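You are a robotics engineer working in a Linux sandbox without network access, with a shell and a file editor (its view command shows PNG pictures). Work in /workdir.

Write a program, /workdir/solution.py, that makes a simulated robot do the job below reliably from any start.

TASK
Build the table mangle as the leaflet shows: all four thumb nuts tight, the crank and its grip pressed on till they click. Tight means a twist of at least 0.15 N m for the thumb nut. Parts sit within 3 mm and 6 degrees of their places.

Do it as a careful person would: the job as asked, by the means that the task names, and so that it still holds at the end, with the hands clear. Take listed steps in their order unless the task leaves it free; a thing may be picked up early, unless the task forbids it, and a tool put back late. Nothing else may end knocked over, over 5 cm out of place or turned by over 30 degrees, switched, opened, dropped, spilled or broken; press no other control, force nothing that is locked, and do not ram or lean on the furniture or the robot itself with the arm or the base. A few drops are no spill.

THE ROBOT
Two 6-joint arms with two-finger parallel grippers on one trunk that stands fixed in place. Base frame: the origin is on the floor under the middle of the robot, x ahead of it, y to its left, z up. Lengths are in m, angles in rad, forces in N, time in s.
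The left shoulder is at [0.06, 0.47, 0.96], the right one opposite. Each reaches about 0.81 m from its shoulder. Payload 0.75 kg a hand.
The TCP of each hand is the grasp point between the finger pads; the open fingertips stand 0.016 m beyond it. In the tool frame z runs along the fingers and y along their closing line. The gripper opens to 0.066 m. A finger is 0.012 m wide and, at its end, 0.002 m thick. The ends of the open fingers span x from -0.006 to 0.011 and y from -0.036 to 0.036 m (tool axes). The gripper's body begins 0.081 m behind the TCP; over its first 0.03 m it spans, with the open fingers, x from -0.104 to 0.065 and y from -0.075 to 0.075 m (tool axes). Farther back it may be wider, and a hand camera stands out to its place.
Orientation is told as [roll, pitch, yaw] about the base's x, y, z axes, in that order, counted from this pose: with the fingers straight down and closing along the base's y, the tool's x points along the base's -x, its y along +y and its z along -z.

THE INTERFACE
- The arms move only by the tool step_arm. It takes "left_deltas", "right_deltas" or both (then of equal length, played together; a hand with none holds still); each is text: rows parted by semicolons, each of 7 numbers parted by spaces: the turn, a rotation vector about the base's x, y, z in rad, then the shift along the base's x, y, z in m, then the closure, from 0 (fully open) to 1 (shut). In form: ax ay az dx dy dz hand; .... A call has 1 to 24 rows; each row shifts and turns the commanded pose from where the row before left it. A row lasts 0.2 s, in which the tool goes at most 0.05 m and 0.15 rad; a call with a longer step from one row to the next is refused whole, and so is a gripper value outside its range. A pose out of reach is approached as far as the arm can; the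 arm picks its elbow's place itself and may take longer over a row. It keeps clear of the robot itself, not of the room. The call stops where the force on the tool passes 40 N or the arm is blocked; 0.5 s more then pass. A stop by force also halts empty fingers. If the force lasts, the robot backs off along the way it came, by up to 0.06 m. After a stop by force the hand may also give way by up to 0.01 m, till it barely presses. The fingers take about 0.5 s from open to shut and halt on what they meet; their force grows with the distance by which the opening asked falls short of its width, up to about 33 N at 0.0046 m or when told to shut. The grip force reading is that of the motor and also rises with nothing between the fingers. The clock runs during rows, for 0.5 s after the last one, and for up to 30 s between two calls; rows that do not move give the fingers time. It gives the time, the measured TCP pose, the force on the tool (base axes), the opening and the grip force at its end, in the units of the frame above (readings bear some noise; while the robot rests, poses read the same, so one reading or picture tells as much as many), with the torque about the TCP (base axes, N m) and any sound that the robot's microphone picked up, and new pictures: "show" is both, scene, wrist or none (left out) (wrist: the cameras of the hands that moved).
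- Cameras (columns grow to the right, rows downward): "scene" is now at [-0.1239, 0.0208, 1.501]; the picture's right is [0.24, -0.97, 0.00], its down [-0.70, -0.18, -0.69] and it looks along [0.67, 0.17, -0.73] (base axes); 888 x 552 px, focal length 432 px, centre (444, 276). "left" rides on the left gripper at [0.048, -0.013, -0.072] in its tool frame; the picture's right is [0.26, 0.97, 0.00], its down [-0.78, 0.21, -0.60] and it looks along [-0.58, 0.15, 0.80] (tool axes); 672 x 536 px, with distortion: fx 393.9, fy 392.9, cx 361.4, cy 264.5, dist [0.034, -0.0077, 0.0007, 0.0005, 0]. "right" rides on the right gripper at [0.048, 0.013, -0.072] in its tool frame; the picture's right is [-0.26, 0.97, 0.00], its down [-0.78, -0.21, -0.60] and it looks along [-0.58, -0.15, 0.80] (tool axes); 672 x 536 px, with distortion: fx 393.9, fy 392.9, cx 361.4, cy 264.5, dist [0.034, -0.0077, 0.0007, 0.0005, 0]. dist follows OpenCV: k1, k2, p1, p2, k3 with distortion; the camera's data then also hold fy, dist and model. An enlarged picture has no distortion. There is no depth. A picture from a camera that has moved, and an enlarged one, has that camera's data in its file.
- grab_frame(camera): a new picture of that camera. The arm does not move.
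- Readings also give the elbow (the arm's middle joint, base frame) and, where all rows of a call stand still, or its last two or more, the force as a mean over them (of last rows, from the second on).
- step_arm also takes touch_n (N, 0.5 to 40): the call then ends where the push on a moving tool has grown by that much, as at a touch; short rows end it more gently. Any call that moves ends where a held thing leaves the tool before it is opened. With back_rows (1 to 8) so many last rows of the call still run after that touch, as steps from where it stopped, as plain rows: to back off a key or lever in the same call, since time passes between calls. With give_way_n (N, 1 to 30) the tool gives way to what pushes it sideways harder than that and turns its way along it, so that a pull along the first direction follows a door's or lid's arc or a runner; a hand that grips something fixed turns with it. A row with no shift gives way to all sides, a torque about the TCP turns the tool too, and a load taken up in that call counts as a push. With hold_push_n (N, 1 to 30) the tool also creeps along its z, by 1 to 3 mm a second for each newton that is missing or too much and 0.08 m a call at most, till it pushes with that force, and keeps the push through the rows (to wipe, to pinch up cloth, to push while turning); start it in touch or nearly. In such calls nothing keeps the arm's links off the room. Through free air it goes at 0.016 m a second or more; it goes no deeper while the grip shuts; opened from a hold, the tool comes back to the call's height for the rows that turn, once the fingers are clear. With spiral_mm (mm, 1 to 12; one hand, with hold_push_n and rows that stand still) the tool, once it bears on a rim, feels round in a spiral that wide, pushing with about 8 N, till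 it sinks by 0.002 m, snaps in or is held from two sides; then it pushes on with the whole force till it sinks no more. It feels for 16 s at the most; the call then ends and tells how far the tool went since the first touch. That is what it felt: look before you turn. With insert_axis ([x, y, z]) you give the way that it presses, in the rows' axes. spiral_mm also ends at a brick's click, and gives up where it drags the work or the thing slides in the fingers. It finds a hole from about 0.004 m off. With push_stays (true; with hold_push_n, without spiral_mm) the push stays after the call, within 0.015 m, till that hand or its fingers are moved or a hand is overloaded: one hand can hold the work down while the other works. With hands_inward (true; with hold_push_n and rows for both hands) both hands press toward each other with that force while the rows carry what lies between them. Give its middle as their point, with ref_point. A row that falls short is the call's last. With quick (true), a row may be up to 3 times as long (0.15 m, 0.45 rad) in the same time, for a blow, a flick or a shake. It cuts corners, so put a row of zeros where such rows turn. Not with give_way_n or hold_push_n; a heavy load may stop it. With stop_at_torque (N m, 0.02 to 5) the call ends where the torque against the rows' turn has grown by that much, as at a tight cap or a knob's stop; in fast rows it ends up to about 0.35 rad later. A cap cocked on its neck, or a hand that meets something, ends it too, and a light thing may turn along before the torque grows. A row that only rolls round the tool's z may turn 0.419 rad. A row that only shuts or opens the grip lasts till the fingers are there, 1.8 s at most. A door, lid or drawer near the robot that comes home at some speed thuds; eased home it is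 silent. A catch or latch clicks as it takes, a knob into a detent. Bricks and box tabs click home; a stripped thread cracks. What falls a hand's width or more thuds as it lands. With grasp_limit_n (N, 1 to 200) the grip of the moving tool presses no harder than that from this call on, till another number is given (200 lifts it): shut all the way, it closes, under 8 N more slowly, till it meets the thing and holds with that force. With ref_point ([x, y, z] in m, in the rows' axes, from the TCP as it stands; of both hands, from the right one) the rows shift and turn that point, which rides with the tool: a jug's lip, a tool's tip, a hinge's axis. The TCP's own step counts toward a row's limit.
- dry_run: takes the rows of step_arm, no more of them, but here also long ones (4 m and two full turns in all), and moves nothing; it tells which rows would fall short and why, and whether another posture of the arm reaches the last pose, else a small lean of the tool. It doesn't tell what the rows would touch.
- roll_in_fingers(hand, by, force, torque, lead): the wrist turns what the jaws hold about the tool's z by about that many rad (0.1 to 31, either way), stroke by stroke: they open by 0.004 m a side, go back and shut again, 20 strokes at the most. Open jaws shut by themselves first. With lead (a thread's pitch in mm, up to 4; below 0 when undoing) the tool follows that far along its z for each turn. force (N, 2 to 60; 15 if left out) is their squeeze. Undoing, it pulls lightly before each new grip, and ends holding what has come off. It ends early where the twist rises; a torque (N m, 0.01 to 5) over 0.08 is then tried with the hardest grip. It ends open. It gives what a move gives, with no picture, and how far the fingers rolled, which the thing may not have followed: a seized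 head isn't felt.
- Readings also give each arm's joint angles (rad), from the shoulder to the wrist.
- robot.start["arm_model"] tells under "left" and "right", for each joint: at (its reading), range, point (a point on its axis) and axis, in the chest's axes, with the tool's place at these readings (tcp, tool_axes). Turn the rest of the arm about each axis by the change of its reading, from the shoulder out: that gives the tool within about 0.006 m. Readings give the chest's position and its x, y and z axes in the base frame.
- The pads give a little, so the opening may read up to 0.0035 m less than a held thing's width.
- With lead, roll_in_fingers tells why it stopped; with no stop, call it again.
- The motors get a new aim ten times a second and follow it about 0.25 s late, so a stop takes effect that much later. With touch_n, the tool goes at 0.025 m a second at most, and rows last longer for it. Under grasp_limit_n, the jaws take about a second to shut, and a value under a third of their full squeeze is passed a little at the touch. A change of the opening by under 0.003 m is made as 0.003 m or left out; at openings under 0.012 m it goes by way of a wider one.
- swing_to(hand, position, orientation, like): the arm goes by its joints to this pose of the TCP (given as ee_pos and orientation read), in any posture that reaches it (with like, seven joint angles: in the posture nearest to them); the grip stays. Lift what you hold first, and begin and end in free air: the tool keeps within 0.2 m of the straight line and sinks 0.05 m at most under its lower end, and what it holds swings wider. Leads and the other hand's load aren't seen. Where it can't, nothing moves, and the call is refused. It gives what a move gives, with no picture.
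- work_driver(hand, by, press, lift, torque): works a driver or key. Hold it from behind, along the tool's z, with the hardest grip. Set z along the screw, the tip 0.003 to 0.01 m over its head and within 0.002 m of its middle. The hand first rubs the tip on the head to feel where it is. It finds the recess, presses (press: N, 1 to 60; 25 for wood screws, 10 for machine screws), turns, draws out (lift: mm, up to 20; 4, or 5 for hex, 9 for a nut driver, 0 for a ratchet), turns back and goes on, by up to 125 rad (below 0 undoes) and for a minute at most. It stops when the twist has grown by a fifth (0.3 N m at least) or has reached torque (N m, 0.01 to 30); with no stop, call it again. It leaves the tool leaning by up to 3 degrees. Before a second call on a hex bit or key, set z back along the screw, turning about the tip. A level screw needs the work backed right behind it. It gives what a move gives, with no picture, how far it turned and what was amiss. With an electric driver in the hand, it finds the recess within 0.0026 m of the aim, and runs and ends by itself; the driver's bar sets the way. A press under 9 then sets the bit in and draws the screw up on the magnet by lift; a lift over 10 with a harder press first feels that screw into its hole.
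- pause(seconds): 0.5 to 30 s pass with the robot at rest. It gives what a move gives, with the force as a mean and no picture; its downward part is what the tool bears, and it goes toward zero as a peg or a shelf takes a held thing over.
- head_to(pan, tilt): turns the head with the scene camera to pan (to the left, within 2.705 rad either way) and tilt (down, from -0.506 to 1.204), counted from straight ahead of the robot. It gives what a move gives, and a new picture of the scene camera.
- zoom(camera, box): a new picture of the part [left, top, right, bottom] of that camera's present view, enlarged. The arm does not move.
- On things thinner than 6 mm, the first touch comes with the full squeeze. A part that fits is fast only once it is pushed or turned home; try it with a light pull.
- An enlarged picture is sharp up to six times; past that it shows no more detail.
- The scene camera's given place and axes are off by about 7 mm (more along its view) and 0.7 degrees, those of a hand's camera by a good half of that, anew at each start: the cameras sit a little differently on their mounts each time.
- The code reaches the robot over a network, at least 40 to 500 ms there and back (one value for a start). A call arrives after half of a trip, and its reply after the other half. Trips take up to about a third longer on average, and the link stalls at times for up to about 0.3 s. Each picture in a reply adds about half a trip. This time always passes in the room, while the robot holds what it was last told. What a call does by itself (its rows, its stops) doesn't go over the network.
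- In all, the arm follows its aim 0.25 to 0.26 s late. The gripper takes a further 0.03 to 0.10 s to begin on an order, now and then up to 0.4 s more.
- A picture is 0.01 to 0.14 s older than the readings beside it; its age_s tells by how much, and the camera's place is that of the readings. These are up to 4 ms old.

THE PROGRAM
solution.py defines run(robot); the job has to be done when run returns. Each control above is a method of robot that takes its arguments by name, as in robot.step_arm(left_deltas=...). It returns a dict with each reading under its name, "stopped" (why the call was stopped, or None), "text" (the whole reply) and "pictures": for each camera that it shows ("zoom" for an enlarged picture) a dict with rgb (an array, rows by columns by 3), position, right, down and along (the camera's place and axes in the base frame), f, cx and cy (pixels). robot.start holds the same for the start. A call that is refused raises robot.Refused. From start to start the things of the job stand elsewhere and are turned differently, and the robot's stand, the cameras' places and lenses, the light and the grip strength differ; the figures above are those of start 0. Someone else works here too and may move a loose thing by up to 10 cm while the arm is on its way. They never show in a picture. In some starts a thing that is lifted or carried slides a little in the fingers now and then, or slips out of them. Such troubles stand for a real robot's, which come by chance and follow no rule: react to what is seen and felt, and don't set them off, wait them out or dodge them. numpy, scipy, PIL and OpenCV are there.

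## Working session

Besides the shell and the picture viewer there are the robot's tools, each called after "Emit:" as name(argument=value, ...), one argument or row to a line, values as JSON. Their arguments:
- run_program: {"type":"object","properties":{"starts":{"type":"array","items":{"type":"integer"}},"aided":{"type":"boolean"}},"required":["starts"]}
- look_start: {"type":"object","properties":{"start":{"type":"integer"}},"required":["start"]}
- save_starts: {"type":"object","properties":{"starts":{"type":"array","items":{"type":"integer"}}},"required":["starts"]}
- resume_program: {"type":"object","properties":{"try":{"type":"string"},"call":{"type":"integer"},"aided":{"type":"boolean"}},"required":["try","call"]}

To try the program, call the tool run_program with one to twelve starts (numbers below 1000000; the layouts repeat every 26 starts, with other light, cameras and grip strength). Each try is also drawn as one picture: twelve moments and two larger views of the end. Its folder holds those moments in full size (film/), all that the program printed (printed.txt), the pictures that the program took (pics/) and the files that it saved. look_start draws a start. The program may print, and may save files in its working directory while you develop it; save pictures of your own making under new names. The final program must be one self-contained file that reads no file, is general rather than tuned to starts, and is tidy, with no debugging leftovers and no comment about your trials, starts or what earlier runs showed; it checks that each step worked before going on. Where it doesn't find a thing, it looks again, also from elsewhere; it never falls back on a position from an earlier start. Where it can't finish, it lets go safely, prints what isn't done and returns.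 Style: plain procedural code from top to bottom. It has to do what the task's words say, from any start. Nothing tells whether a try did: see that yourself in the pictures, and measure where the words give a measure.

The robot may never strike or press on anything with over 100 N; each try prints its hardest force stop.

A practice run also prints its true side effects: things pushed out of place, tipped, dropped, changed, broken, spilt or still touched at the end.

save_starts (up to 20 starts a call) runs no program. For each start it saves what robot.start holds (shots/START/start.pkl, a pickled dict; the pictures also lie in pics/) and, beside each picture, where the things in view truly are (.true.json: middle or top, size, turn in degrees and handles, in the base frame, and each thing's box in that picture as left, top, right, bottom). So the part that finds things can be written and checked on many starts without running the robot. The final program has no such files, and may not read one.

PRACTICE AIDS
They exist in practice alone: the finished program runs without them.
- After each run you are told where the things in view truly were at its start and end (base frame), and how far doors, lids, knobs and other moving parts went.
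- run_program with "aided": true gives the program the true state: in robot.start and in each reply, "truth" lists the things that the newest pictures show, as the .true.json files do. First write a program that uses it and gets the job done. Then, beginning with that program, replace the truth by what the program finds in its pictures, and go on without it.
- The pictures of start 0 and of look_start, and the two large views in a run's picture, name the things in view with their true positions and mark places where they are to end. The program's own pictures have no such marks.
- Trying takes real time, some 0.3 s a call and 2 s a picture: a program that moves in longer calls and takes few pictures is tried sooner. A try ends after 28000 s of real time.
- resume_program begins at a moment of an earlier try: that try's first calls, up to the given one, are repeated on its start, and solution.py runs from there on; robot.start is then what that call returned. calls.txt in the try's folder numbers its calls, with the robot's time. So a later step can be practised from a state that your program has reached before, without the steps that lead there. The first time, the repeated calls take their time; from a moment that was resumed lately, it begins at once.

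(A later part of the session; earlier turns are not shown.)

```bash
cd /workdir && cat src/50_arm.py src/55_look.py
```

```text
# ---------------------------------------------------------------- the arms
# All poses are in the bench's frame: the base frame, shifted to the middle of the mangle's base.

UPPER_ARM, ARM_BEND, FOREARM, HAND = 0.30585, 0.19595, 0.3, 0.2
JOINT_RANGE = np.array([[-3.0, 3.0], [-1.78, 1.2], [0.25, 3.05], [-2.9, 2.9], [0.12, 2.15], [-2.9, 2.9]])
JOINT_FRICTION = np.array([1.8, 21.5, 5.5, 2, 3.5, 2]) * 1e-3
JOINT_NOISE = np.array([1.0, 2.2, 2.2, 1.2, 1.5, 1.2]) * 1e-3
FINGERS_DOWN = np.diag([-1.0, 1.0, -1.0])
OPENING = 0.066
TIP = np.array([3.4, 0, 16]) * MM

# The readings are off by a part that is fixed in the bench's frame, a part that is fixed in the
# tool's frame, and a part that wanders as the arm moves. Pictures keep an estimate of all three.
WANDER = spread(3, 0.7)
FIRST_ERROR = block_diag(spread(11, 2), spread(2.5, 2.7), WANDER)


def new_hand(side, start):
    chest = np.array(start["chest position"])
    hand = {"side": side, "sign": -1 if side == "left" else 1, "shoulder": chest + start["arm_model"][side]["point"][1],
            "error": np.zeros(18), "cov": FIRST_ERROR.copy(), "friction": JOINT_FRICTION.copy(), "way": np.zeros(6),
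            "closure": 1 - min(start[side + "_grip_width"] / OPENING, 1), "held": None, "width": start[side + "_grip_width"]}
    hand["q"] = np.array(start[side + "_joint angles"])[[0, 1, 3, 4, 5, 6]]
    hand["aim"], hand["read"] = hand["q"].copy(), told_pose(start, side)
    hand["mount"] = inverse(hand["read"]) @ view_of(start["pictures"][side])["told"]
    return hand


def told_pose(reply, side):
    roll, pitch, yaw = reply[side + "_orientation"]
    return pose(reply[side + "_ee_pos"], turn(yaw * Z) @ turn(pitch * Y) @ turn(roll * X) @ FINGERS_DOWN)


def links(hand, q):
    """The poses of the upper arm, the forearm and the tool, and how each joint moves the tool."""
    s = hand["sign"]
    waist = turn(s * q[0] * Z)
    upper, bent = waist @ turn((q[1] + ARM_BEND) * Y), waist @ turn((q[1] + q[2]) * Y)
    elbow = hand["shoulder"] + upper[:, 2] * UPPER_ARM
    wrist, rolled = elbow + bent[:, 2] * FOREARM, bent @ turn(s * q[3] * Z)
    R = rolled @ turn(q[4] * Y) @ turn(s * q[5] * Z)
    tcp = wrist + R[:, 2] * HAND
    axes = np.array([s * Z, waist[:, 1], waist[:, 1], s * bent[:, 2], rolled[:, 1], s * R[:, 2]])
    levers = tcp - np.array([hand["shoulder"], hand["shoulder"], elbow, wrist, wrist, wrist])
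    return pose(hand["shoulder"], upper), pose(wrist, rolled), pose(tcp, R), np.vstack([np.cross(axes, levers).T, axes.T])


def truly(hand, read):
    """Where the tool truly is when it reads so."""
    fixed, own, wander = hand["error"].reshape(3, 6)
    R = read[:3, :3]
    return pose(read[:3, 3] + fixed[:3] + wander[:3] + R @ own[:3], turn(fixed[3:] + wander[3:]) @ R @ turn(own[3:]))


def tool(hand):
    return truly(hand, hand["read"])


def joints_for(hand, T):
    """The joint angles that truly put the tool at the poses T, and how much of the reach is left."""
    fixed, own, wander = hand["error"].reshape(3, 6)
    R = turn(-fixed[3:] - wander[3:]) @ T[..., :3, :3] @ turn(-own[3:])
    return joints_reading(hand, T[..., :3, 3] - fixed[:3] - wander[:3] - R @ own[:3], R)


def joints_reading(hand, point, R):
    """The joint angles at which the tool reads so, and how much of the reach is left."""
    wrist = point - HAND * R[..., 2] - hand["shoulder"]
    distance, heading = np.linalg.norm(wrist, axis=-1), np.arctan2(wrist[..., 1], wrist[..., 0])
    bend = np.arccos(np.clip((distance ** 2 - UPPER_ARM ** 2 - FOREARM ** 2) / (2 * UPPER_ARM * FOREARM), -1, 1))
    lean = np.arccos(wrist[..., 2] / distance) - np.arctan2(FOREARM * np.sin(bend), UPPER_ARM + FOREARM * np.cos(bend))
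    ch, sh, cp, sp = np.cos(heading), np.sin(heading), np.cos(lean + bend), np.sin(lean + bend)
    M = np.stack([np.stack(row, axis=-1) for row in ((cp * ch, cp * sh, -sp), (-sh, ch, 0 * ch), (sp * ch, sp * sh, cp))], axis=-2) @ R
    s = hand["sign"]
    q = np.stack([s * heading, lean - ARM_BEND, bend + ARM_BEND, s * np.arctan2(M[..., 1, 2], M[..., 0, 2]),
                  np.arccos(np.clip(M[..., 2, 2], -1, 1)), s * np.arctan2(M[..., 2, 1], -M[..., 2, 0])], axis=-1)
    return q, UPPER_ARM + FOREARM - distance


def reachable(hand, T):
    """The joint angles for one pose, or None."""
    q, left = joints_for(hand, T)
    return q if left > MM and np.all((q > JOINT_RANGE[:, 0]) & (q < JOINT_RANGE[:, 1])) else None


def error_map(hand):
    R = hand["read"][:3, :3]
    return np.hstack([np.eye(6), block_diag(R, R), np.eye(6)])


def rig_of(hand):
    return {"pivot": tool(hand)[:3, 3], "cov": error_map(hand) @ hand["cov"] @ error_map(hand).T}


def learn_error(hand, step, cov):
    """Takes in that a picture found the tool this step from where it was thought to be."""
    before, H = rig_of(hand)["cov"], error_map(hand)
    gain = hand["cov"] @ H.T @ np.linalg.inv(before)
    wanted = nudge(step, tool(hand)[:3, 3]) @ tool(hand)
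    for _ in range(2):
        hand["error"] += gain @ step_of(wanted @ inverse(tool(hand)), tool(hand)[:3, 3])
    hand["cov"] -= gain @ (before - cov) @ gain.T
    hand["cov"][12:, 12:] += spread(0.25, 0.08)
    carry_along(hand)


def carry_along(hand):
    thing = hand["held"]
    if thing:
        T = tool(hand) @ hand["grasp"]
        R = block_diag(*[T[:3, :3] @ thing["pose"][:3, :3].T] * 2)
        thing.update(pose=T, cov=R @ thing["cov"] @ R.T)


def take_readings(cell, reply):
    for side, hand in cell["hands"].items():
        if side + "_ee_pos" in reply:
            read = pose(-cell["origin"]) @ told_pose(reply, side)
            q = np.array(reply[side + "_joint angles"])[[0, 1, 3, 4, 5, 6]]
            finer = joints_reading(hand, read[:3, 3], read[:3, :3])[0]
            q = finer if np.abs(finer - q).max() < 0.012 else q
            kept = np.exp(-norm((q - hand["q"]) * [1, 1, 1, 0.5, 0.5, 0.3]) / 1.2)
            fade = np.r_[np.ones(12), np.full(6, kept)]
            hand["error"] *= fade
            hand["cov"] = hand["cov"] * np.outer(fade, fade)
            hand["cov"][12:, 12:] += (1 - kept ** 2) * WANDER
            hand.update(q=q, read=read, width=reply[side + "_grip_width"], wrench=np.r_[reply[side + "_contact_force"], reply[side + "_wrist_torque"]])
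            carry_along(hand)
    return reply


def bodies(hand, q=None, width=None, T=None):
    """The arm's parts as things, the fingers first."""
    q, width = hand["q"] if q is None else q, hand["width"] if width is None else width
    upper, forearm, read, _ = links(hand, q)
    T = truly(hand, read) if T is None else T
    fix = T @ inverse(read)
    return [thing_at("left finger", T @ pose(Y * width / 2), rides=True), thing_at("right finger", T @ pose(-Y * width / 2), rides=True),
            thing_at("palm", T, rides=True), thing_at("wrist", T, rides=True),
            thing_at("forearm", fix @ forearm, rides=True), thing_at("upper arm", upper)]


def commanded(hand, q):
    """The command that holds the arm in a posture: it lies above it by as much as the arm sags."""
    reach = norm((links(hand, q)[1][:3, 3] - hand["shoulder"])[:2])
    return links(hand, q - [0, 0.053 * reach, 0.005, 0, 0, 0])[2]


def send(cell, hand, aims, closures=None, **options):
    """Plays one row for each aim (joint angles), or several rows where the step is too long for one."""
    rows, last, pace = [], hand["aim"], 3.1 if options.get("quick") else 1.0
    for aim, closure in zip(aims, closures or [hand["closure"]] * len(aims)):
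        A, B = commanded(hand, last), commanded(hand, aim)
        count = 1 + int(max(norm(B[:3, 3] - A[:3, 3]) / 0.042, np.abs(aim - last).sum() / 0.4, norm(turn_vector(B[:3, :3] @ A[:3, :3].T)) / 0.135) / pace)
        for k in range(1, count + 1):
            B = commanded(hand, last + (aim - last) * k / count)
            rows.append(" ".join("%.7f" % v for v in (*turn_vector(B[:3, :3] @ A[:3, :3].T), *(B[:3, 3] - A[:3, 3]), closure)))
            A = B
        last, hand["closure"] = aim, closure
    hand["aim"] = last.copy()
    return play(cell, hand, rows, **options)


def play(cell, hand, rows, **options):
    calls = -(-len(rows) // 24)
    for k in range(calls):
        part = rows[k * len(rows) // calls:(k + 1) * len(rows) // calls]
        reply = take_readings(cell, cell["robot"].step_arm(**{hand["side"] + "_deltas": "; ".join(part)}, **options))
        if reply["stopped"]:
            hand["aim"] = hand["q"].copy()
            break
    return reply


def friction_of(hand, q):
    """How far each joint trails its aim. The shoulder's friction grows with the load on it."""
    upper, forearm, _, _ = links(hand, q)
    load = 1.15 if hand["held"] and hand["held"]["shape"]["radius"] > 0.07 else 1.0
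    return hand["friction"] * np.r_[1, load * (0.25 + 1.5 * norm((forearm - upper)[:2, 3])), 1, 1, 1, 1]


def follow(cell, hand, path, contact=False, **options):
    """Takes the joints along a path, one row for each of its points, leading each by its friction."""
    start, aims, way = hand["q"], [], np.zeros(6)
    for before, q in zip([start] + list(path), path):
        way = np.where(np.abs(q - before) > 2e-5, np.sign(q - before), way)
        aims.append(q + way * friction_of(hand, q))
    reply = send(cell, hand, aims + [aims[-1]] * 2 + [path[-1]], **options)
    if not reply["stopped"] and not contact:
        short = (path[-1] - hand["q"]) * way
        stuck = (np.abs(hand["q"] - start) < 1e-3) & (short > 1e-3)
        if np.abs(path[-1] - start).max() < 0.25:
            reversed_ = way * hand["way"] < 0
            hand["friction"] = np.clip(hand["friction"] + 0.08 * reversed_ * np.clip(short, -0.012, 0.012), 0.6 * JOINT_FRICTION, 1.8 * JOINT_FRICTION)
        hand["aim"] = np.where(way != 0, hand["q"] - way * stuck * 0.15 * hand["friction"], hand["aim"])
        hand["way"] = np.where(way != 0, way, hand["way"])
    return reply


def relax(cell, hand):
    """Takes back what the aim lies beyond the tool."""
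    return send(cell, hand, [hand["q"].copy()])


def glide(cell, hand, goal, pace=8 * MM, **options):
    """Moves the tool along a straight line, as far as it reaches."""
    T, path = tool(hand), []
    step = step_of(goal @ inverse(T), T[:3, 3])
    count = 1 + int(max(norm(step[:3]), norm(step[3:]) * 0.1) / pace)
    offset = hand["q"] - joints_for(hand, T)[0]
    for k in range(1, count + 1):
        q = reachable(hand, nudge(step * k / count, T[:3, 3]) @ T)
        if q is None:
            break
        path.append(q + offset)
    return follow(cell, hand, path, **options) if path else None


def misfit(hand, goal, point, lever, loose):
    """The weights and the weighted step from the tool to a goal. Along loose a miss matters less."""
    T = tool(hand)
    arm = carry(T, point) - T[:3, 3]
    weights = block_diag(np.eye(3) - 0.7 * np.outer(loose, loose), np.diag(np.ones(3) * lever))
    weights[:3, 3:] = weights[:3, :3] @ np.cross(np.eye(3), arm).T
    return weights, weights @ step_of(goal @ inverse(T), T[:3, 3])


def correct(cell, hand, goal, point=TIP, lever=0.03, loose=Z):
    """One small move toward a goal, by just those joints whose moving gains more than it scatters."""
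    weights, miss = misfit(hand, goal, point, lever, loose)
    J, best = weights @ links(hand, hand["q"])[3], (miss @ miss, None)
    for chosen in range(1, 64):
        moving = np.array([chosen >> k & 1 for k in range(6)], bool)
        change = np.zeros(6)
        change[moving] = np.linalg.solve(J[:, moving].T @ J[:, moving] + 2e-4 * np.eye(moving.sum()), J[:, moving].T @ miss)
        cost = np.sum((miss - J @ change) ** 2) + np.sum((J * JOINT_NOISE)[:, moving] ** 2) * 0.6 + 2e-4 * change @ change
        if cost < best[0]:
            best = (cost, change)
    if best[1] is not None:
        hand["aim"] = np.where(best[1] != 0, hand["aim"], hand["q"])
        follow(cell, hand, [hand["q"] + best[1]])
    return best[1] is not None


def settle(cell, hand, goal, tolerance, point=TIP, lever=0.03, loose=Z):
    """Corrects till the readings put the tool within the tolerance of a goal."""
    for _ in range(5):
        if norm(misfit(hand, goal, point, lever, loose)[1]) < tolerance or not correct(cell, hand, goal, point, lever, loose):
            break
    return norm(misfit(hand, goal, point, lever, loose)[1])


def closure_for(width):
    return float(np.clip(1 - width / OPENING, 0, 1))


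def set_fingers(cell, hand, width, **options):
    hand["closure"] = closure_for(width)
    return play(cell, hand, ["0 0 0 0 0 0 %.4f" % hand["closure"]], **options)


# ---------------------------------------------------------------- looking

# A hand's camera sees too little of these, so the head looks at them too.
LONG_PARTS = ("drip pan", "drive roller", "top roller", "top bar")


def screens_of(cell, but=None):
    """What can stand in the way of a camera or a hand, apart from the parts and their holders."""
    arms = [dict(body, rides=False) for hand in cell["hands"].values() if hand is not but for body in bodies(hand)]
    return [thing_at("table", np.eye(4)), thing_at("leaflet", np.eye(4)), thing_at("platform", pose(cell["chest"] - cell["origin"]))] + arms


def fixed(things):
    return [{key: value for key, value in thing.items() if key != "cov"} for thing in things]


def among(thing, things):
    return any(thing is other for other in things)


def without(things, *these):
    return [thing for thing in things if not among(thing, these)]


def widened(item, factor):
    return dict(item, cov=item["cov"] * factor ** 2)


def hand_view(cell, hand):
    reply = take_readings(cell, cell["robot"].grab_frame(camera=hand["side"]))
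    return dict(view_of(reply["pictures"][hand["side"]]), pose=tool(hand) @ hand["mount"], rides=True)


def scene_view(cell, points, margin=12):
    """An enlarged picture from the head of the space around the points."""
    pixels = project(cell["scene"], points)[0]
    middle, half = (pixels.max(0) + pixels.min(0)) / 2, (pixels.max(0) - pixels.min(0)) / 2 + margin
    size = np.array(cell["scene"]["size"])
    half = size * np.clip((half / size).max(), 1 / 12, 0.5)
    middle = np.clip(middle, half, size - half)
    reply = take_readings(cell, cell["robot"].zoom(camera="scene", box=[int(round(v)) for v in (*(middle - half), *(middle + half))]))
    view = view_of(reply["pictures"]["zoom"])
    return dict(view, pose=cell["scene"]["fix"] @ view["told"])


def calibrate_mount(cell, hand):
    """Finds from the fingers' outlines how the camera truly sits on the hand."""
    view = dict(hand_view(cell, hand), pose=hand["mount"])
    fingers = [dict(body, rides=False) for body in bodies(hand, T=np.eye(4))[:2]]
    fit = search(view, fingers, rig={"pivot": hand["mount"][:3, 3], "cov": spread(4.5, 0.4)}, count=6)
    if fit["score"] > 0.45:
        hand["mount"] = fit["views"][0]["pose"]
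    return fit["score"] > 0.45


def slip_of(hand, shift, angle):
    """The covariance of the held part's step when it slides (mm) and pivots (degrees) between the pads."""
    R = tool(hand)[:3, :3]
    lever = np.eye(6)
    lever[:3, 3:] = np.cross(np.eye(3), middle_of(hand["held"]) - carry(tool(hand), TIP)).T
    lever = lever @ block_diag(R, R)
    return lever @ spread(shift * np.array([1, 0.06, 1]), angle * np.array([0.15, 1, 0.15])) @ lever.T


def find_held(view, hand, others):
    """The fit of the held part, searched for more widely where it shows less well than it did."""
    part = hand["held"]
    fit, prior = search(view, [part], others), part
    if fit["score"] < max(0.5, part["best"] - 0.07):
        slipped = dict(part, cov=part["cov"] + slip_of(hand, 8, 8))
        wide = scatter([view], slipped, others)
        if wide["score"] > fit["score"] + 0.05:
            fit, prior = wide, slipped
    part["best"] = max(fit["score"], part["best"] - 0.02)
    return fit, prior


def look(cell, hand, focus=()):
    """Takes a picture and learns from it where the hand, what it holds and the things near it are.

    The things in focus are searched for one by one. Each thing's "score" and "count" then tell how
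    well and how much of it the picture showed. Gives the view, or None if the bench wasn't recognised.
    """
    view, held, rig = hand_view(cell, hand), hand["held"], rig_of(hand)
    screens = screens_of(cell, hand) + [dict(body, margin=0.6 * MM) for body in bodies(hand, T=tool(hand))[:2]]
    things = [thing for thing in cell["things"] if thing is held or among(thing, focus) or in_view(view, thing)]
    priors, steps, in_hand = list(things), np.zeros((len(things) + 1, 6)), []
    for k, thing in enumerate(things):
        if thing is held:
            fit, priors[k] = find_held(view, hand, screens + without(things, held))
            steps[k + 1], in_hand = fit["steps"][1], fixed(fit["things"])
    marks = fixed(without(things, held))
    fit = search(view, marks, screens + in_hand, rig)
    for factor in (2, 4):
        if fit["score"] < 0.36:
            wide = search(view, marks, screens + in_hand, widened(rig, factor), count=6)
            if wide["score"] > fit["score"] + 0.06:
                fit = wide
                hand["cov"] *= factor ** 2 / (rig_of(hand)["cov"][0, 0] / rig["cov"][0, 0])
    if fit["score"] < 0.2:
        return None
    steps[0], aligned = fit["steps"][0], dict(fit["views"][0], rides=False)
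    for k, thing in enumerate(things):
        if among(thing, focus):
            others = [ridden(t, fit["lift"]) for t in screens + in_hand] + without(things, held, thing)
            steps[k + 1] = search(aligned, [thing], others)["steps"][1]
    long_parts = [t for t in things if t["name"] in LONG_PARTS and (t is held or among(t, focus) and not t.get("mounted"))]
    views = [view] + [dict(scene_view(cell, carry(t["pose"], t["shape"]["corners"])), screens=bodies(hand, T=tool(hand))[2:]) for t in long_parts]
    fit = match(views, priors, screens, rig_of(hand), (12, 7, 4) if long_parts else (7, 4), steps)
    learn_error(hand, fit["steps"][0], fit["covs"][0])
    for k, thing in enumerate(things):
        thing.update(score=fit["scores"][k], count=fit["counts"][k])
        if "cov" in thing and thing["count"] >= 15 and thing["score"] > 0.28:
            thing.update(pose=fit["things"][k]["pose"], cov=fit["covs"][k + 1] + spread(0.15, 0.2 * min(1, 0.03 / thing["shape"]["radius"])))
            if thing is held:
                hand["grasp"] = inverse(tool(hand)) @ thing["pose"]
    return dict(fit["views"][0], rides=False)
```

```bash
cd /workdir && cat src/60_plan.py src/70_survey.py
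```

```text
# ---------------------------------------------------------------- planning

HOVER = 45 * MM
NEVER = 1e4
RELAY_COST = 6.0
GRASPS = {}


def grasps_of(name):
    """All grasps of a kind of part: the tool's poses in the part's frame, their widths and costs."""
    if name not in GRASPS:
        rows = []
        for centre, line, width, depth, cost in KINDS[name]["pinches"]:
            for y in (line, -line):
                x = unit(np.cross(y, Z if abs(y[2]) < 0.9 else Y))
                for spin in spins(Y, 36):
                    R = np.column_stack([x, y, np.cross(x, y)]) @ spin
                    if name not in ("drive roller", "top roller") or R[2, 2] < -0.7:
                        rows.append((pose(np.array(centre) * MM + R @ (depth * MM * Z - TIP), R), width * MM, cost))
        GRASPS[name] = [np.array(column) for column in zip(*rows)]
    return GRASPS[name]


def posture_cost(hand, T, floor):
    """How awkward the poses T are for an arm; NEVER where it can't reach or dips under the floor."""
    q, left = joints_for(hand, T)
    margin = np.minimum(q - JOINT_RANGE[:, 0], JOINT_RANGE[:, 1] - q)
    corners = np.vstack([SHAPES["palm"]["corners"][:, :3], SHAPES["wrist"]["corners"]])
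    lowest = T[..., 2, 3] + (T[..., 2, :3] @ corners.T).min(-1)
    tight = (ramp(margin, np.array([0, 0, 0, 0.8, 0.45, 0.5]) + 1e-6, 0) ** 2).sum(-1)
    cost = 2 * tight + 4 * ramp(left, 0.045, 0.008) ** 2 + 0.6 * np.arccos(np.clip(-T[..., 2, 2], -1, 1)) ** 2 \
        + 0.04 * (q[..., 3] ** 2 + q[..., 5] ** 2)
    return np.where((left > 0.008) & (margin.min(-1) > 0.04) & (lowest > floor + 3 * MM), cost, NEVER)


def room_at(hand, T, width, obstacles, limit=5 * MM):
    """How much room the hand has at a pose. Its body, being less surely placed, counts as nearer."""
    q = reachable(hand, T)
    if q is None:
        return -1.0
    for k, body in enumerate(bodies(hand, q, width, T)[:5]):
        scale = 1 if k < 2 else 2.5
        limit = gap_to(body, obstacles, limit * scale) / scale
        if limit <= 0:
            break
    return limit


def backed(T, distance):
    return T @ pose(-distance * Z)


def room_cost(room):
    return NEVER if room < 1.0 * MM else 2.5 * ramp(room, 3.2 * MM, 1.0 * MM) ** 2


def opening_for(hand, T, width, obstacles):
    """How wide to open at a grasp, and the room that leaves on the way in or out."""
    best = (-1.0, width)
    for extra in (14 * MM, 10 * MM, 6.5 * MM):
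        room = 5 * MM
        for distance in (0, 10 * MM, 22 * MM, HOVER):
            room = room_at(hand, backed(T, distance), min(width + extra, OPENING), obstacles, room) if room > best[0] else room
        best = max(best, (room, min(width + extra, OPENING)))
        if room > 3.2 * MM:
            break
    return best[1], best[0]


def stop_cost(hand, part, grasp, width, way, travel, obstacles):
    """What it costs to take or leave a part at its pose, moving it along way for so long a travel."""
    T = part["pose"] @ grasp
    if not part.get("rides") and room_at(hand, T, width + 2.4 * MM, [part], MM) < 0.3 * MM:
        return NEVER
    room = opening_for(hand, T, width, obstacles + [part] * (not part.get("rides")))[1]
    for distance in np.linspace(0, travel, 2 + int(travel / (25 * MM)))[1:]:
        room = room_at(hand, pose(way * distance) @ T, width, obstacles, room) if room >= MM else room
    return room_cost(room)


def free_spots(cell, part, obstacles):
    """A few places on the board with room for a part, where the arms reach well."""
    radius, spots = part["shape"]["radius"], []
    points = np.vstack([carry(t["pose"], t["shape"]["wire"]) for t in obstacles if t["name"] in KINDS or t["name"] in ("holders", "base")])
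    grid = np.array([(x, y, 0) for x in np.arange(-0.225, 0.07, 0.01) for y in np.arange(-0.365, 0.37, 0.01)])
    room = cKDTree(points[:, :2]).query(grid[:, :2])[0] - radius
    for thing in obstacles:
        if thing["name"] in ("base", "drip pan"):
            local = carry(inverse(thing["pose"]), grid)[:, :2]
            room[np.all((local > thing["shape"]["low"][:2]) & (local < thing["shape"]["high"][:2]), axis=1)] = -1
    reaches = np.array([np.linalg.norm((grid - hand["shoulder"])[:, :2], axis=1) for hand in cell["hands"].values()])
    inside = np.array([edge_distance(point) for point in grid]) > radius + 6 * MM
    for reach, count in ((reaches.max(0), 3), (reaches[0], 1), (reaches[1], 1)):
        cost = np.where(inside & (room > 6 * MM), 10 * np.maximum(reach, 0.5) + 1.5 * ramp(room, 0.035, 0) ** 2, NEVER)
        for _ in range(count):
            for spot_ in spots:
                cost[np.linalg.norm(grid - spot_, axis=1) < 0.035] = NEVER
            if cost.min() < NEVER:
                spots.append(grid[cost.argmin()])
    return spots


def resting_poses(cell, part, obstacles):
    if part["name"].endswith("roller"):
        return KINDS[part["name"]]["homes"]
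    poses = []
    for place in free_spots(cell, part, obstacles):
        for R in lying_turns(part["name"], 12):
            T = centred(part["name"], R, place)
            poses.append(pose(-Z * carry(T, part["shape"]["corners"])[:, 2].min()) @ T)
    return poses


def cheapest_chain(cost, own, first, rests):
    """The cheapest series of (stop, arm, grasp) from the first stop, by way of rests, to a goal."""
    goals = 1 + rests
    levels = [cost[goals:].min(0)]
    leaving = []
    for _ in range(2 if rests else 0):
        leaving.append((cost[1:goals] + own + levels[-1]).reshape(rests, -1))
        levels.append(np.minimum(levels[0], (cost[1:goals] + RELAY_COST + leaving[-1].min(1)[:, None, None]).min(0)))
    total = first + levels[-1]
    (arm, grasp), stop, chain = np.unravel_index(total.argmin(), total.shape), 0, []
    for level in range(len(levels) - 1, -1, -1):
        chain.append((stop, arm, grasp))
        if levels[level][arm, grasp] >= levels[0][arm, grasp]:
            return total.min(), chain + [(goals + cost[goals:, arm, grasp].argmin(), arm, grasp)]
        rest = (cost[1:goals, arm, grasp] + leaving[level - 1].min(1)).argmin()
        chain.append((1 + rest, arm, grasp))
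        stop, (arm, grasp) = 1 + rest, np.unravel_index(leaving[level - 1][rest].argmin(), total.shape)


def plan(cell, part, goals):
    """How to get a part to one of the goals, putting it down on the way for a new grasp where needed.

    Gives the hand, the grasp and its width for the first stretch, and the goal or the resting pose at
    which that stretch ends. None if there is no way.
    """
    hands, obstacles = list(cell["hands"].values()), without(cell["things"], part) + screens_of(cell)[:3]
    grasps, widths, own = grasps_of(part["name"])
    holder = next((k for k, hand in enumerate(hands) if hand["held"] is part), None)
    if holder is not None:
        grasps, widths, own = np.r_[grasps, [inverse(hands[holder]["grasp"])]], np.r_[widths, hands[holder]["pinch"]], np.r_[own, NEVER]
    known, best = {}, (NEVER, None)
    for with_rests in (False,) if "way" in part else (False, True):
        rests = resting_poses(cell, part, obstacles) if with_rests else []
        stops = [{"pose": T, "way": Z, "travel": HOVER * ("way" not in part), "cost": 0.0} for T in [part["pose"]] + rests] + goals
        cost = np.array([[np.maximum(*(posture_cost(hand, pose(stop["way"] * distance) @ stop["pose"] @ grasps, -10 * MM if k == 0 else 0)
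                                       for distance in (0, stop["travel"]))) + stop["cost"] for hand in hands] for k, stop in enumerate(stops)], np.float32)
        if holder is not None:
            cost[0] = NEVER
            cost[0, holder, -1] = -NEVER
        for grasp, arm in part.get("failed", []):
            cost[0, arm] += 2 * (np.abs(grasps - grasp).max((1, 2)) < 0.3) * (holder is None)
        checked = np.zeros(cost.shape, bool)
        checked[0] = holder is not None
        for _ in range(4000):
            total, chain = cheapest_chain(cost + np.float32(0.15) * ~checked, own, cost[0] + own, len(rests))
            unchecked = [entry for entry in chain if not checked[entry]]
            if total > min(NEVER / 2, best[0]) or not unchecked:
                break
            for k, arm, g in unchecked:
                key = (k == 0, arm, round(widths[g], 4), np.round(stops[k]["pose"] @ grasps[g], 4).tobytes())
                if key not in known:
                    there = dict(part, pose=stops[k]["pose"], rides=own[g] == NEVER)
                    known[key] = stop_cost(hands[arm], there, grasps[g], widths[g], stops[k]["way"], stops[k]["travel"], obstacles)
                cost[k, arm, g] += known[key]
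                checked[k, arm, g] = True
        if total < min(NEVER / 2, best[0]) and not unchecked:
            k, arm, g = chain[1]
            best = (total, {"hand": hands[arm], "grasp": grasps[g], "width": widths[g], "stop": stops[k], "cost": total, "stretches": len(chain) // 2})
        if best[0] < RELAY_COST + 2:
            break
    return best[1]


def arm_room(cell, hand, q, obstacles, limit):
    parts = bodies(hand, q)
    held = [dict(hand["held"], pose=parts[2]["pose"] @ hand["grasp"])] if hand["held"] else []
    for body in held + parts[:5]:
        limit = gap_to(body, obstacles, limit)
    return limit


def joint_line(hand, a, b):
    """Points on the straight line between two postures, one for each row."""
    poses = [links(hand, a + (b - a) * share)[2] for share in np.linspace(0, 1, 9)]
    count = 1 + int(8 * max(max(norm(Q[:3, 3] - P[:3, 3]) / 0.03, norm(turn_vector(Q[:3, :3] @ P[:3, :3].T)) / 0.115) for P, Q in zip(poses, poses[1:])))
    return [a + (b - a) * k / count for k in range(1, count + 1)]


def travel(cell, hand, goal):
    """Takes the arm through free air to a posture, raising it from the shoulder as far as is needed."""
    obstacles = without(cell["things"], hand["held"]) + screens_of(cell, hand)
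    ends = [(links(hand, q)[2][:3, 3], arm_room(cell, hand, q, obstacles, 0.025)) for q in (hand["q"], goal)]
    tucks = [np.array([0, -a, b, 0, 0, 0]) for a, b in ((0, 0), (0.08, 0), (0.18, 0), (0.32, 0.05), (0.5, 0.2), (0.75, 0.4))]
    best = (-np.inf, None)
    for up, down in sorted(((a, b) for a in tucks for b in tucks), key=lambda pair: -1.3 * pair[0][1] - pair[1][1] + abs(pair[0][1] - pair[1][1])):
        corners, path, spare = [hand["q"], hand["q"] + up, goal + down, goal], [], 0.0
        for a, b in zip(corners, corners[1:]):
            path += joint_line(hand, a, b) + [b] * (b is not goal) if norm(b - a) > 1e-9 else []
        for q in path[:-1]:
            point = links(hand, q)[2][:3, 3]
            needed = min([0.022] + [room - 3 * MM + 0.15 * norm(point - end) for end, room in ends])
            spare = min(spare, arm_room(cell, hand, q, obstacles, 0.025) - needed)
            if spare <= best[0]:
                break
        if spare > best[0]:
            best = (spare, path)
        if spare >= 0:
            break
    return not follow(cell, hand, best[1] or [goal])["stopped"]


# ---------------------------------------------------------------- getting to know the bench

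PARKED = {"left": np.array([-1.0, -0.45, 2.0, 0, 1.5, 0]), "right": np.array([-0.15, -0.45, 2.0, 0, 1.5, 0])}
BENCH_HEIGHT = 0.75


def park(cell, hand):
    if np.abs(hand["q"] - PARKED[hand["side"]]).max() > 0.15:
        travel(cell, hand, PARKED[hand["side"]])


def other_hand(cell, hand):
    return cell["hands"]["left" if hand["side"] == "right" else "right"]


def corners_of(x, y, z):
    return np.array([(a, b, c) for a in x for b in y for c in z]) * MM


def find_bench(cell):
    """Finds the board in the head's picture and makes the middle of the base the origin."""
    view = view_of(take_readings(cell, cell["robot"].grab_frame(camera="scene"))["pictures"]["scene"])
    bench = [thing_at(name, np.eye(4)) for name in ("board", "holders", "base")]
    aim, fits = on_level(view, view["centre"], BENCH_HEIGHT), []
    for x in (-0.2, -0.1, 0, 0.1, 0.2):
        for y in (-0.12, 0, 0.12):
            guess = dict(view, pose=pose(-aim - [x, y, 0]) @ view["told"], rides=True)
            fits.append(search(guess, bench, rig={"pivot": guess["pose"][:3, 3], "cov": spread((45, 45, 15), 0.7)}, count=2))
    fit = max(fits, key=lambda fit: fit["score"] * min(1.0, fit["counts"].sum() / 300))
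    if fit["score"] < 0.35:
        return False
    found = fit["views"][0]["pose"]
    cell["origin"] = view["told"][:3, 3] - found[:3, 3]
    cell["scene"] = {"pose": found, "f": view["f"], "centre": view["centre"], "size": view["valid"].shape[::-1], "fix": found @ inverse(view["told"])}
    cell["things"] = bench
    for hand in cell["hands"].values():
        hand["shoulder"] = hand["shoulder"] - cell["origin"]
        hand["read"] = pose(-cell["origin"]) @ hand["read"]
    return True


def board_views(cell):
    """Three enlarged pictures of the board, with both arms out of the way."""
    for hand in cell["hands"].values():
        park(cell, hand)
    views = [dict(scene_view(cell, corners_of((-245, 125), y, (0, 30))), rides=True) for y in ((120, 395), (-140, 200), (-395, -120))]
    fit = match(views, fixed(cell["things"]), screens_of(cell), {"pivot": views[0]["pose"][:3, 3], "cov": spread(5, 0.4)}, (10, 6, 4))
    cell["scene"].update(pose=fit["lift"] @ cell["scene"]["pose"], fix=fit["lift"] @ cell["scene"]["fix"])
    return [dict(view, rides=False) for view in fit["views"]]


def survey(cell):
    """Looks over the board from the head, forgets the loose parts that are gone and finds those that are missing."""
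    views = board_views(cell)
    for thing in [thing for thing in cell["things"] if thing["name"] in KINDS and not thing.get("mounted") and not thing.get("rides")]:
        fit = match(views, [thing], without(cell["things"], thing) + screens_of(cell), None, (4,), gap=3.0)
        if fit["counts"][0] > 40 and fit["score"] < 0.25:
            cell["things"] = without(cell["things"], thing)
    for _ in range(2):
        find_parts(views, cell["things"], screens_of(cell))


def viewpoint(cell, hand, point, distance, spin=0.0):
    """A posture from which the hand's camera looks at a point, or None."""
    obstacles, camera, options = cell["things"] + screens_of(cell, hand), hand["mount"], []
    outward = unit((point - hand["shoulder"]) * [1, 1, 0])
    for lean in np.arange(-20, 61, 10) * DEG:
        for roll in spin + np.arange(-30, 31, 15) * DEG:
            R = turn(np.cross(outward, Z) * lean) @ turn_between(X, outward) @ FINGERS_DOWN @ turn(roll * Z)
            T = pose(point - R @ (camera[:3, 3] + distance * camera[:3, 2]), R)
            options.append((float(posture_cost(hand, T, 0)) + abs(roll - spin) + 2 * angle_between(R @ camera[:3, 2], -Z) ** 2, T))
    for cost, T in sorted(options, key=lambda option: option[0]):
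        if cost < NEVER and room_at(hand, T, hand["width"], obstacles, 0.03) >= 0.03:
            return reachable(hand, T)
    return None


def scout(cell, hand, point, distance=0.33, spin=0.0):
    """Looks at a place with a hand's camera and takes note of missing parts there."""
    q = viewpoint(cell, hand, point, distance, spin)
    if q is not None:
        park(cell, other_hand(cell, hand))
        travel(cell, hand, q)
        hand["calibrated"] = hand.get("calibrated") or calibrate_mount(cell, hand)
        view = look(cell, hand)
        if view and missing(cell["things"]):
            find_parts([view], cell["things"], screens_of(cell, hand) + bodies(hand, T=tool(hand))[:2])


def search_bench(cell, name):
    """Looks for a part from the head, then with the hands all over the bench."""
    survey(cell)
    for x, y in ((60, 300), (60, -300), (-150, 290), (-150, -290), (0, 0), (-170, 0), (190, 300), (190, -300)):
        point = np.array([x, y, 0]) * MM
        for spin in (0, 1.2, -1.2):
            if not loose_parts(cell, name):
                scout(cell, min(cell["hands"].values(), key=lambda hand: norm(point - hand["shoulder"])), point, 0.3, spin)


def loose_parts(cell, name):
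    return [thing for thing in cell["things"] if thing["name"] == name and not thing.get("mounted")]


def set_up(robot):
    """Finds the bench and the parts, and lets both hands learn where they truly are."""
    cell = {"robot": robot, "origin": np.zeros(3), "chest": np.array(robot.start["chest position"]), "things": [], "mounted": {},
            "hands": {side: new_hand(side, robot.start) for side in ("left", "right")}}
    for side, hand in cell["hands"].items():
        raised = hand["q"] - [0, 0.2, 0, 0, 0, 0]
        follow(cell, hand, joint_line(hand, hand["q"], raised) + joint_line(hand, raised, PARKED[side]))
    pan, tilt = robot.start["head pan, tilt"]
    for turn_by, nod in ((0, 0), (0.15, 0.1), (-0.15, 0.1), (0, -0.15)):
        if turn_by or nod:
            robot.head_to(pan=pan + turn_by, tilt=min(tilt + nod, 1.2))
        if find_bench(cell):
            survey(cell)
            for side, y in (("right", -0.25), ("left", 0.27)):
                for x, spin in ((-0.12, 0), (0.02, 1.2), (0.02, -1.2)):
                    scout(cell, cell["hands"][side], np.array([x, y, 0]), spin=spin)
            return cell
    return None
```

```bash
cd /workdir && cat src/80_handle.py src/83_nuts.py src/85_mount.py src/99_run.py
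```

```text
# ---------------------------------------------------------------- taking and leaving parts

def obstacles_for(cell, hand):
    return without(cell["things"], hand["held"]) + screens_of(cell)[:3]


def forget(cell, part):
    cell["things"] = without(cell["things"], part)


def confirm(cell, hand, part):
    """Looks at a loose part from close by. False if it doesn't lie as it was thought to."""
    before = part["pose"]
    part["cov"] = LEANING if part["leaning"] else RESTING
    view = look(cell, hand, [part])
    if view is None:
        return False
    others = without(cell["things"], part) + screens_of(cell, hand)
    fingers = bodies(hand, T=tool(hand))[:2]
    if part["shape"]["radius"] < 0.05:
        mask = colour_masks(view, others + fingers)[KINDS[part["name"]]["colour"]].astype(np.float32)
        free = (view["valid"] > silhouette(view, fingers)).astype(np.float32)
        now = fitted(view, part, others + fingers, mask, free)
        rival = identify(view, part["name"], project(view, middle_of(part))[0], others + fingers, mask, free, now["rating"] < 0.45)
        if rival and rival["rating"] > max(0.3, now["rating"] + 0.04) and gap_to(rival, [t for t in others if t["name"] in KINDS], MM) > -3 * MM:
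            part.update(pose=rival["pose"], leaning=rival["leaning"], score=1.0, cov=LEANING if rival["leaning"] else RESTING)
        elif now["rating"] < 0.2:
            part["score"] = 0.0
    if part["score"] < 0.3:
        forget(cell, part)
        find_parts([view], cell["things"], screens_of(cell, hand) + fingers)
        return False
    return norm(middle_of(part) - carry(before, part["shape"]["middle"])) < 8 * MM and norm(turn_vector(part["pose"][:3, :3] @ before[:3, :3].T)) < 12 * DEG


def pinched(hand, part, grasp):
    """The part's pose in the tool's frame once the fingers have centred and squared it."""
    T = inverse(tool(hand)) @ part["pose"]
    middle, line, axis = carry(T @ grasp, TIP), T[:3, :3] @ grasp[:3, 1], T[:3, :3] @ KINDS[part["name"]].get("axis", grasp[:3, 1])
    squared = turn_between(axis, unit(axis * [1, 0, 1])) if abs(axis[1]) < 0.5 else turn_between(line, Y)
    return nudge(np.r_[0, -middle[1], 0, turn_vector(squared)], middle) @ T


def holds(hand):
    return hand["width"] > max(0.6 * hand["pinch"] - 2 * MM, 0.4 * MM) or hand["pinch"] < 4 * MM


def let_go(cell, hand, width):
    part = hand["held"]
    relax(cell, hand)
    if part:
        hand["held"], part["rides"] = None, False
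    set_fingers(cell, hand, width)


def withdraw(cell, hand, distance=HOVER):
    glide(cell, hand, backed(tool(hand), 12 * MM), 5 * MM)
    glide(cell, hand, backed(tool(hand), distance - 12 * MM), 12 * MM)


def take_hold(cell, part, route):
    """Closes the fingers on a part as the route says. False if that didn't work."""
    hand, grasp, width = route["hand"], route["grasp"], route["width"]
    park(cell, other_hand(cell, hand))
    set_fingers(cell, hand, OPENING)
    for _ in range(2):
        q = reachable(hand, backed(part["pose"] @ grasp, HOVER))
        if q is None or not travel(cell, hand, q):
            return False
        if norm(rig_of(hand)["cov"].diagonal()[:3]) < (9 * MM) ** 2:
            break
        look(cell, hand)
    if not (look(cell, hand, [part]) if "way" in part else confirm(cell, hand, part)):
        return False
    opening, room = opening_for(hand, part["pose"] @ grasp, width, obstacles_for(cell, hand))
    if room < 0.5 * MM:
        return False
    set_fingers(cell, hand, opening)
    for distance in (16 * MM, 0):
        glide(cell, hand, backed(part["pose"] @ grasp, distance), 6 * MM)
        for _ in range(3):
            if not look(cell, hand, [part]) or part["score"] < 0.25 and part["count"] > 30:
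                withdraw(cell, hand, HOVER - distance)
                return False
            goal, loose = backed(part["pose"] @ grasp, distance), tool(hand)[:3, 2] if distance else tool(hand)[:3, 1] * 0.5
            miss = norm(misfit(hand, goal, TIP, 0.02, loose)[1])
            if miss > 1.0 * MM:
                settle(cell, hand, goal, 0.8 * MM, TIP, 0.02, loose)
            if miss < 3 * MM:
                break
    hand.update(pinch=width, grasp=pinched(hand, part, grasp))
    set_fingers(cell, hand, 0.0)
    if not holds(hand) or hand["width"] > width + 3 * MM:
        part.setdefault("failed", []).append((grasp, list(cell["hands"]).index(hand["side"])))
        let_go(cell, hand, opening)
        withdraw(cell, hand)
        return False
    R = block_diag(*[tool(hand)[:3, :3]] * 2)
    hand["held"] = part
    part.update(rides=True, failed=[], leaning=False, best=0.6, cov=R @ spread((1.2, 0.5, 1.2), (2.5, 3, 1.5)) @ R.T)
    carry_along(hand)
    return True


def pick(cell, part, route):
    """Takes a part and lifts it. False if that didn't work."""
    if not take_hold(cell, part, route):
        return False
    glide(cell, route["hand"], pose(HOVER * Z) @ tool(route["hand"]), 6 * MM)
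    return still_held(cell, route["hand"])


def still_held(cell, hand, focus=()):
    """Looks at what the hand holds. If it has slipped out, the hand opens and the part counts as missing."""
    part = hand["held"]
    part["cov"] = part["cov"] + slip_of(hand, 0.7, 1.2)
    if holds(hand):
        look(cell, hand, focus)
        if holds(hand) and (hand["pinch"] > 4 * MM or part.get("score", 1) > 0.25):
            return True
    hand["held"] = None
    forget(cell, part)
    set_fingers(cell, hand, min(OPENING, hand["pinch"] + 10 * MM))
    return False


def put_down(cell, hand, rest):
    """Leaves the held part at a resting pose."""
    part = hand["held"]

    def target(height):
        return pose(height * Z) @ rest @ inverse(hand["grasp"])

    q = reachable(hand, target(HOVER))
    if q is None or not travel(cell, hand, q) or not still_held(cell, hand):
        return
    glide(cell, hand, target(8 * MM))
    if not still_held(cell, hand):
        return
    settle(cell, hand, target(5 * MM), 1.5 * MM)
    glide(cell, hand, target(-1.5 * MM), 3 * MM, contact=True)
    opening = opening_for(hand, tool(hand), hand["pinch"], obstacles_for(cell, hand))[0]
    let_go(cell, hand, opening)
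    part.update(pose=pose((middle_of(part) - carry(rest, part["shape"]["middle"])) * [1, 1, 0]) @ rest, cov=RESTING)
    withdraw(cell, hand)


# ---------------------------------------------------------------- turning the thumb nuts

PITCH = 1.0 * MM
TIGHT = 0.27
NUT_POINT = np.array([2.6, 0, 16]) * MM


def rolled(hand, q, angle):
    """The posture with the wrist rolled clockwise, as seen along the fingers."""
    return q + [0, 0, 0, 0, 0, hand["sign"] * angle]


def around_nut(nut, R):
    """The tool's pose, turned by R, that has the nut between the fingertips."""
    return pose(carry(nut["pose"], 7.5 * MM * Z) - R @ NUT_POINT, R)


def swing_room(cell, hand, nut, R, opening):
    """How far the wrist may roll each way with the fingertips staying on the nut's rim."""
    obstacles = without(obstacles_for(cell, hand), nut)
    for swing in (0.8, 0.6, 0.5, 0.4, 0.3):
        poses = [around_nut(nut, R) @ pose(R=turn(share * swing * Z)) for share in (-1, -0.5, 0.5, 1)]
        if all(abs(T[2, 1]) < 0.2 and room_at(hand, T, opening, obstacles) > 1.5 * MM for T in poses):
            return swing
    return 0.2


def watch_nut(cell, hand, nut, seat):
    """How high the nut stands over its seat, or None if the picture doesn't show it on its stud."""
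    nut["cov"] = spread((0.7, 0.7, 1.2), 1.5)
    if look(cell, hand, [nut]) is None or nut["score"] < 0.3:
        return None
    return (nut["pose"][:3, 3] - seat[:3, 3]) @ seat[:3, 2]


def spin_down(cell, hand, nut, seat, R, grip):
    """Spins a nut down its thread with a light grip, stroke by stroke. False if it doesn't go down."""
    loose, light = closure_for(grip + 9 * MM), closure_for(grip - 1.5 * MM)
    swing = swing_room(cell, hand, nut, R, grip + 9 * MM)
    strokes = 2 if swing > 0.4 else 3
    rolls, closures = zip(*([(-swing, loose), (-swing, light), (swing, light), (swing, loose)] * strokes + [(0, loose)]))
    gain = strokes * 2 * swing * -R[2, 2] / (2 * np.pi) * PITCH
    for _ in range(10):
        height = watch_nut(cell, hand, nut, seat)
        if height is None:
            return False
        for _ in range(int(np.clip(height, 0.7 * MM, 1.6 * MM) / gain + 0.5)):
            settle(cell, hand, around_nut(nut, R), 1.4 * MM, NUT_POINT, 0.01, 0.5 * Z)
            send(cell, hand, [rolled(hand, hand["aim"], angle) for angle in rolls], closures, quick=True)
            nut["pose"] = pose(-min(gain, max(height, 0)) * Z) @ nut["pose"]
        if height < 1.5 * MM:
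            return True
    return False


def twist_of(hand):
    """The clockwise twist that the wrist puts on what the fingers hold."""
    return -hand["wrench"][3:] @ hand["read"][:3, 2]


def tighten(cell, hand, nut, seat, R, grip):
    """Turns a nut about its own axis with the hardest grip till the twist is reached. False if it isn't."""
    for _ in range(12):
        if watch_nut(cell, hand, nut, seat) is None:
            return False
        start = around_nut(nut, turn(0.25 * Z) @ R) @ pose(-0.8 * MM * X)
        glide(cell, hand, start)
        settle(cell, hand, start, 1.2 * MM, NUT_POINT, 0.01, 0.5 * Z)
        set_fingers(cell, hand, 0.0)
        twist = 0.0
        for _ in range(4):
            if hand["width"] > grip - MM and twist < TIGHT:
                glide(cell, hand, nudge(np.r_[0, 0, 0, -0.15 * seat[:3, 2]], nut["pose"][:3, 3]) @ tool(hand), 4 * MM, contact=True)
                twist = twist_of(hand) * (hand["width"] > grip - MM)
        let_go(cell, hand, grip + 9 * MM)
        if twist >= TIGHT:
            return True
    return False


# ---------------------------------------------------------------- the leaflet's steps

# The part, the side (and the stud) it goes to, and the parts that guide it.
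STEPS = (
    [("drip pan", 0, [])]
    + [("frame", side, []) for side in BOTH]
    + [("lower bearing", side, [("frame", side)]) for side in BOTH]
    + [(name, 0, [("frame", -1), ("frame", 1)]) for name in ("drive roller", "top roller")]
    + [("upper bearing", side, [("frame", side)]) for side in BOTH]
    + [("buffer", side, [("frame", side), ("upper bearing", side)]) for side in BOTH]
    + [("top bar", 0, [("frame", -1), ("frame", 1)])]
    + [("thumb nut", (side, stud), [("frame", side), ("top bar", 0)]) for side, stud in ((1, -1), (-1, -1), (-1, 1), (1, 1))]
    + [("crank", 0, [("drive roller", 0)]), ("grip", 0, [("crank", 0)])])

# In mm: how high a part sits on the frames, how far over its seat it enters its guides, where it is
# lined up anew on the way in, and how far over its seat it may be let go, the hand having no room lower down.
HEIGHTS = {"lower bearing": 36, "drive roller": 59.9, "top roller": 99.9, "upper bearing": 101.1, "buffer": 123.9, "top bar": 143}
DEPTHS = {"drip pan": 20, "frame": 20, "lower bearing": 107, "drive roller": 91, "top roller": 51, "upper bearing": 42, "buffer": 19,
          "top bar": 15, "thumb nut": 7.2, "crank": 20, "grip": 24.3}
HALTS = {"drip pan": [8, 3], "drive roller": [24], "top roller": [6]}
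SHORTS = {"lower bearing": (36, 44, 54, 0), "upper bearing": (0, 9, 13, 18), "crank": (0, 9)}
SHORT_COST = {"crank": 0.3}
PLAY = spread((0.5, 0.5, 0.2), 0.4)


def seat_of(cell, step):
    """Where a step's part belongs, going by the parts that guide it, and the way out of that seat."""
    name, place, guides = step
    poses = [cell["mounted"][guide]["pose"] for guide in guides]
    if name in ("drip pan", "frame"):
        return spot(0, 95 * place, 16.2), Z
    if name == "thumb nut":
        return poses[0] @ spot(24 * place[1], 0, 150.8), poses[0][:3, 2]
    if name == "crank":
        axis = poses[0][:3, 1]
        return pose(carry(poses[0], -113 * MM * Y), turn_between(Y, axis)), -axis
    if name == "grip":
        return poses[0] @ spot(0, -21.7, -51.7), -poses[0][:3, 1]
    if place:
        return poses[0] @ spot(0, 0, HEIGHTS[name]), poses[0][:3, 2]
    right, left = (carry(T, 145 * MM * Z) for T in poses)
    return pose((right + left) / 2 * [1, 1, 0] + (16.2 + HEIGHTS[name]) * MM * Z, turn_between(Y, unit((left - right) * [1, 1, 0]))), Z


def goals_of(cell, step):
    """The poses in which a step's part may be let go."""
    name, depth = step[0], DEPTHS[step[0]]
    seat, way = seat_of(cell, step)
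    turns = KINDS[name]["same"] + ([turn(np.pi * Z) @ R for R in KINDS[name]["same"]] if name == "top roller" else [])
    turns = [(R, 0) for R in turns] + [(turn(side * swing * Y), 2 + swing) for side in BOTH for swing in (0.5, 1, 1.5, 2) if name == "crank"]
    return [{"pose": pose(way * short * MM) @ seat @ pose(R=R), "way": way, "travel": (depth - short + 25) * MM, "cost": cost + SHORT_COST.get(name, 0.04) * short,
             "short": short * MM, "turn": pose(R=R)} for R, cost in turns for short in SHORTS.get(name, [0])]


def height_over(cell, step, part):
    seat, way = seat_of(cell, step)
    return (part["pose"][:3, 3] - seat[:3, 3]) @ way


def aim_for(cell, hand, step, goal, height):
    """The tool's pose that puts the held part so high over its seat."""
    seat, way = seat_of(cell, step)
    return pose(way * height) @ seat @ goal["turn"] @ inverse(hand["grasp"])


def guides_of(cell, step):
    return [cell["mounted"][guide] for guide in step[2]]


def line_up(cell, hand, step, goal, height, tolerance, attempts):
    """Brings the held part in line with its seat, so high over it. False if the part is lost."""
    lever = np.clip(hand["held"]["shape"]["radius"], 0.03, 0.1)
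    for attempt in range(attempts):
        target, mouth, way = aim_for(cell, hand, step, goal, height), hand["grasp"][:3, 3], seat_of(cell, step)[1]
        if norm(misfit(hand, target, mouth, lever, way)[1]) < tolerance + attempt * 0.12 * MM + 0.004 * lever:
            break
        settle(cell, hand, target, 0.8 * tolerance + 0.003 * lever, mouth, lever, way)
        if not still_held(cell, hand, guides_of(cell, step)):
            return False
    return True


def offer(cell, hand, step, goal):
    """Brings the held part to just outside its seat's mouth. False if the part is lost."""
    for gap, tolerance in ((12, 4), (3, 0.6)):
        height = (DEPTHS[step[0]] + gap) * MM
        glide(cell, hand, aim_for(cell, hand, step, goal, height), 6 * MM)
        if not still_held(cell, hand, guides_of(cell, step)) or not line_up(cell, hand, step, goal, height, tolerance * MM, 6):
            return False
    return True


def slide_in(cell, hand, step, goal):
    """Slides the held part from its seat's mouth to where it is to be let go. False if it catches."""
    part, depth, halts = hand["held"], DEPTHS[step[0]] * MM, [halt * MM for halt in HALTS.get(step[0], [])]
    for height in [depth - 7 * MM] + halts + [goal["short"] - 1.5 * MM]:
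        for push in (0, 3 * MM, 6 * MM):
            glide(cell, hand, aim_for(cell, hand, step, goal, height - push), 2.5 * MM if height > depth - 8 * MM else 5 * MM, contact=True)
            relax(cell, hand)
            if not still_held(cell, hand, guides_of(cell, step)):
                return False
            if height_over(cell, step, part) < height + 4 * MM:
                break
        else:
            return False
        if height in halts and not line_up(cell, hand, step, goal, height, 0.9 * MM, 2):
            return False
    return True


def seated(cell, step, part):
    seat, name = seat_of(cell, step)[0], step[0]
    turns = [np.eye(3)] + [turn(np.pi * Z)] * (name == "top roller")
    return norm(middle_of(part) - carry(seat, part["shape"]["middle"])) < 2.5 * MM \
        and min(turn_apart(name, part["pose"][:3, :3], seat[:3, :3] @ R) for R in turns) < 5 * DEG


def fit_part(cell, hand, step, goal):
    """Puts the held part into its seat, lets go and checks how it sits."""
    part, guides, depth = hand["held"], guides_of(cell, step), DEPTHS[step[0]]
    for guide in guides:
        guide["cov"] = PLAY
    q = reachable(hand, aim_for(cell, hand, step, goal, (depth + 25) * MM))
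    if q is None or not travel(cell, hand, q) or not still_held(cell, hand, guides):
        return False
    for _ in range(3):
        if not offer(cell, hand, step, goal):
            return False
        if slide_in(cell, hand, step, goal):
            break
        if not hand["held"]:
            return False
        glide(cell, hand, pose(seat_of(cell, step)[1] * ((depth + 12) * MM - height_over(cell, step, part))) @ tool(hand), 5 * MM)
        if not still_held(cell, hand, guides):
            return False
    else:
        return False
    let_go(cell, hand, opening_for(hand, tool(hand), hand["pinch"], obstacles_for(cell, hand))[0])
    seat, way = seat_of(cell, step)
    play_ = (part["pose"] @ inverse(goal["turn"]) @ inverse(seat))
    part.update(pose=play_ @ seat if step[0] == "drip pan" else seat, cov=spread(0.8, 0.8) + np.pad(np.outer(way, way), (0, 3)) * (2 * MM) ** 2)
    withdraw(cell, hand)
    look(cell, hand, [part])
    if seated(cell, step, part):
        part.update(mounted=True, cov=PLAY)
        cell["mounted"][step[:2]] = part
    return seated(cell, step, part)


def do_step(cell, step):
    """Fetches a step's part and mounts it, trying again where something goes amiss."""
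    name = step[0]
    for _ in range(14):
        holder = next((hand for hand in cell["hands"].values() if hand["held"]), None)
        if not loose_parts(cell, name):
            search_bench(cell, name)
        parts = [holder["held"]] if holder else sorted(loose_parts(cell, name), key=lambda part: part["leaning"])
        routes = [(route, part) for part in parts for route in [plan(cell, part, goals_of(cell, step))] if route]
        if not routes:
            return False
        route, part = min(routes, key=lambda option: option[0]["cost"] + option[1]["leaning"])
        if not holder:
            pick(cell, part, route)
        elif "turn" not in route["stop"]:
            put_down(cell, holder, route["stop"]["pose"])
        elif fit_part(cell, holder, step, route["stop"]):
            return True
    return False


def run(robot):
    cell = set_up(robot)
    if cell is None:
        print("Not done: the bench wasn't found, so nothing is mounted.")
        return
    for index, step in enumerate(STEPS):
        if not do_step(cell, step):
            print("Not done:", ", ".join(later[0] for later in STEPS[index:]))
            break
    for hand in cell["hands"].values():
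        park(cell, hand)
```

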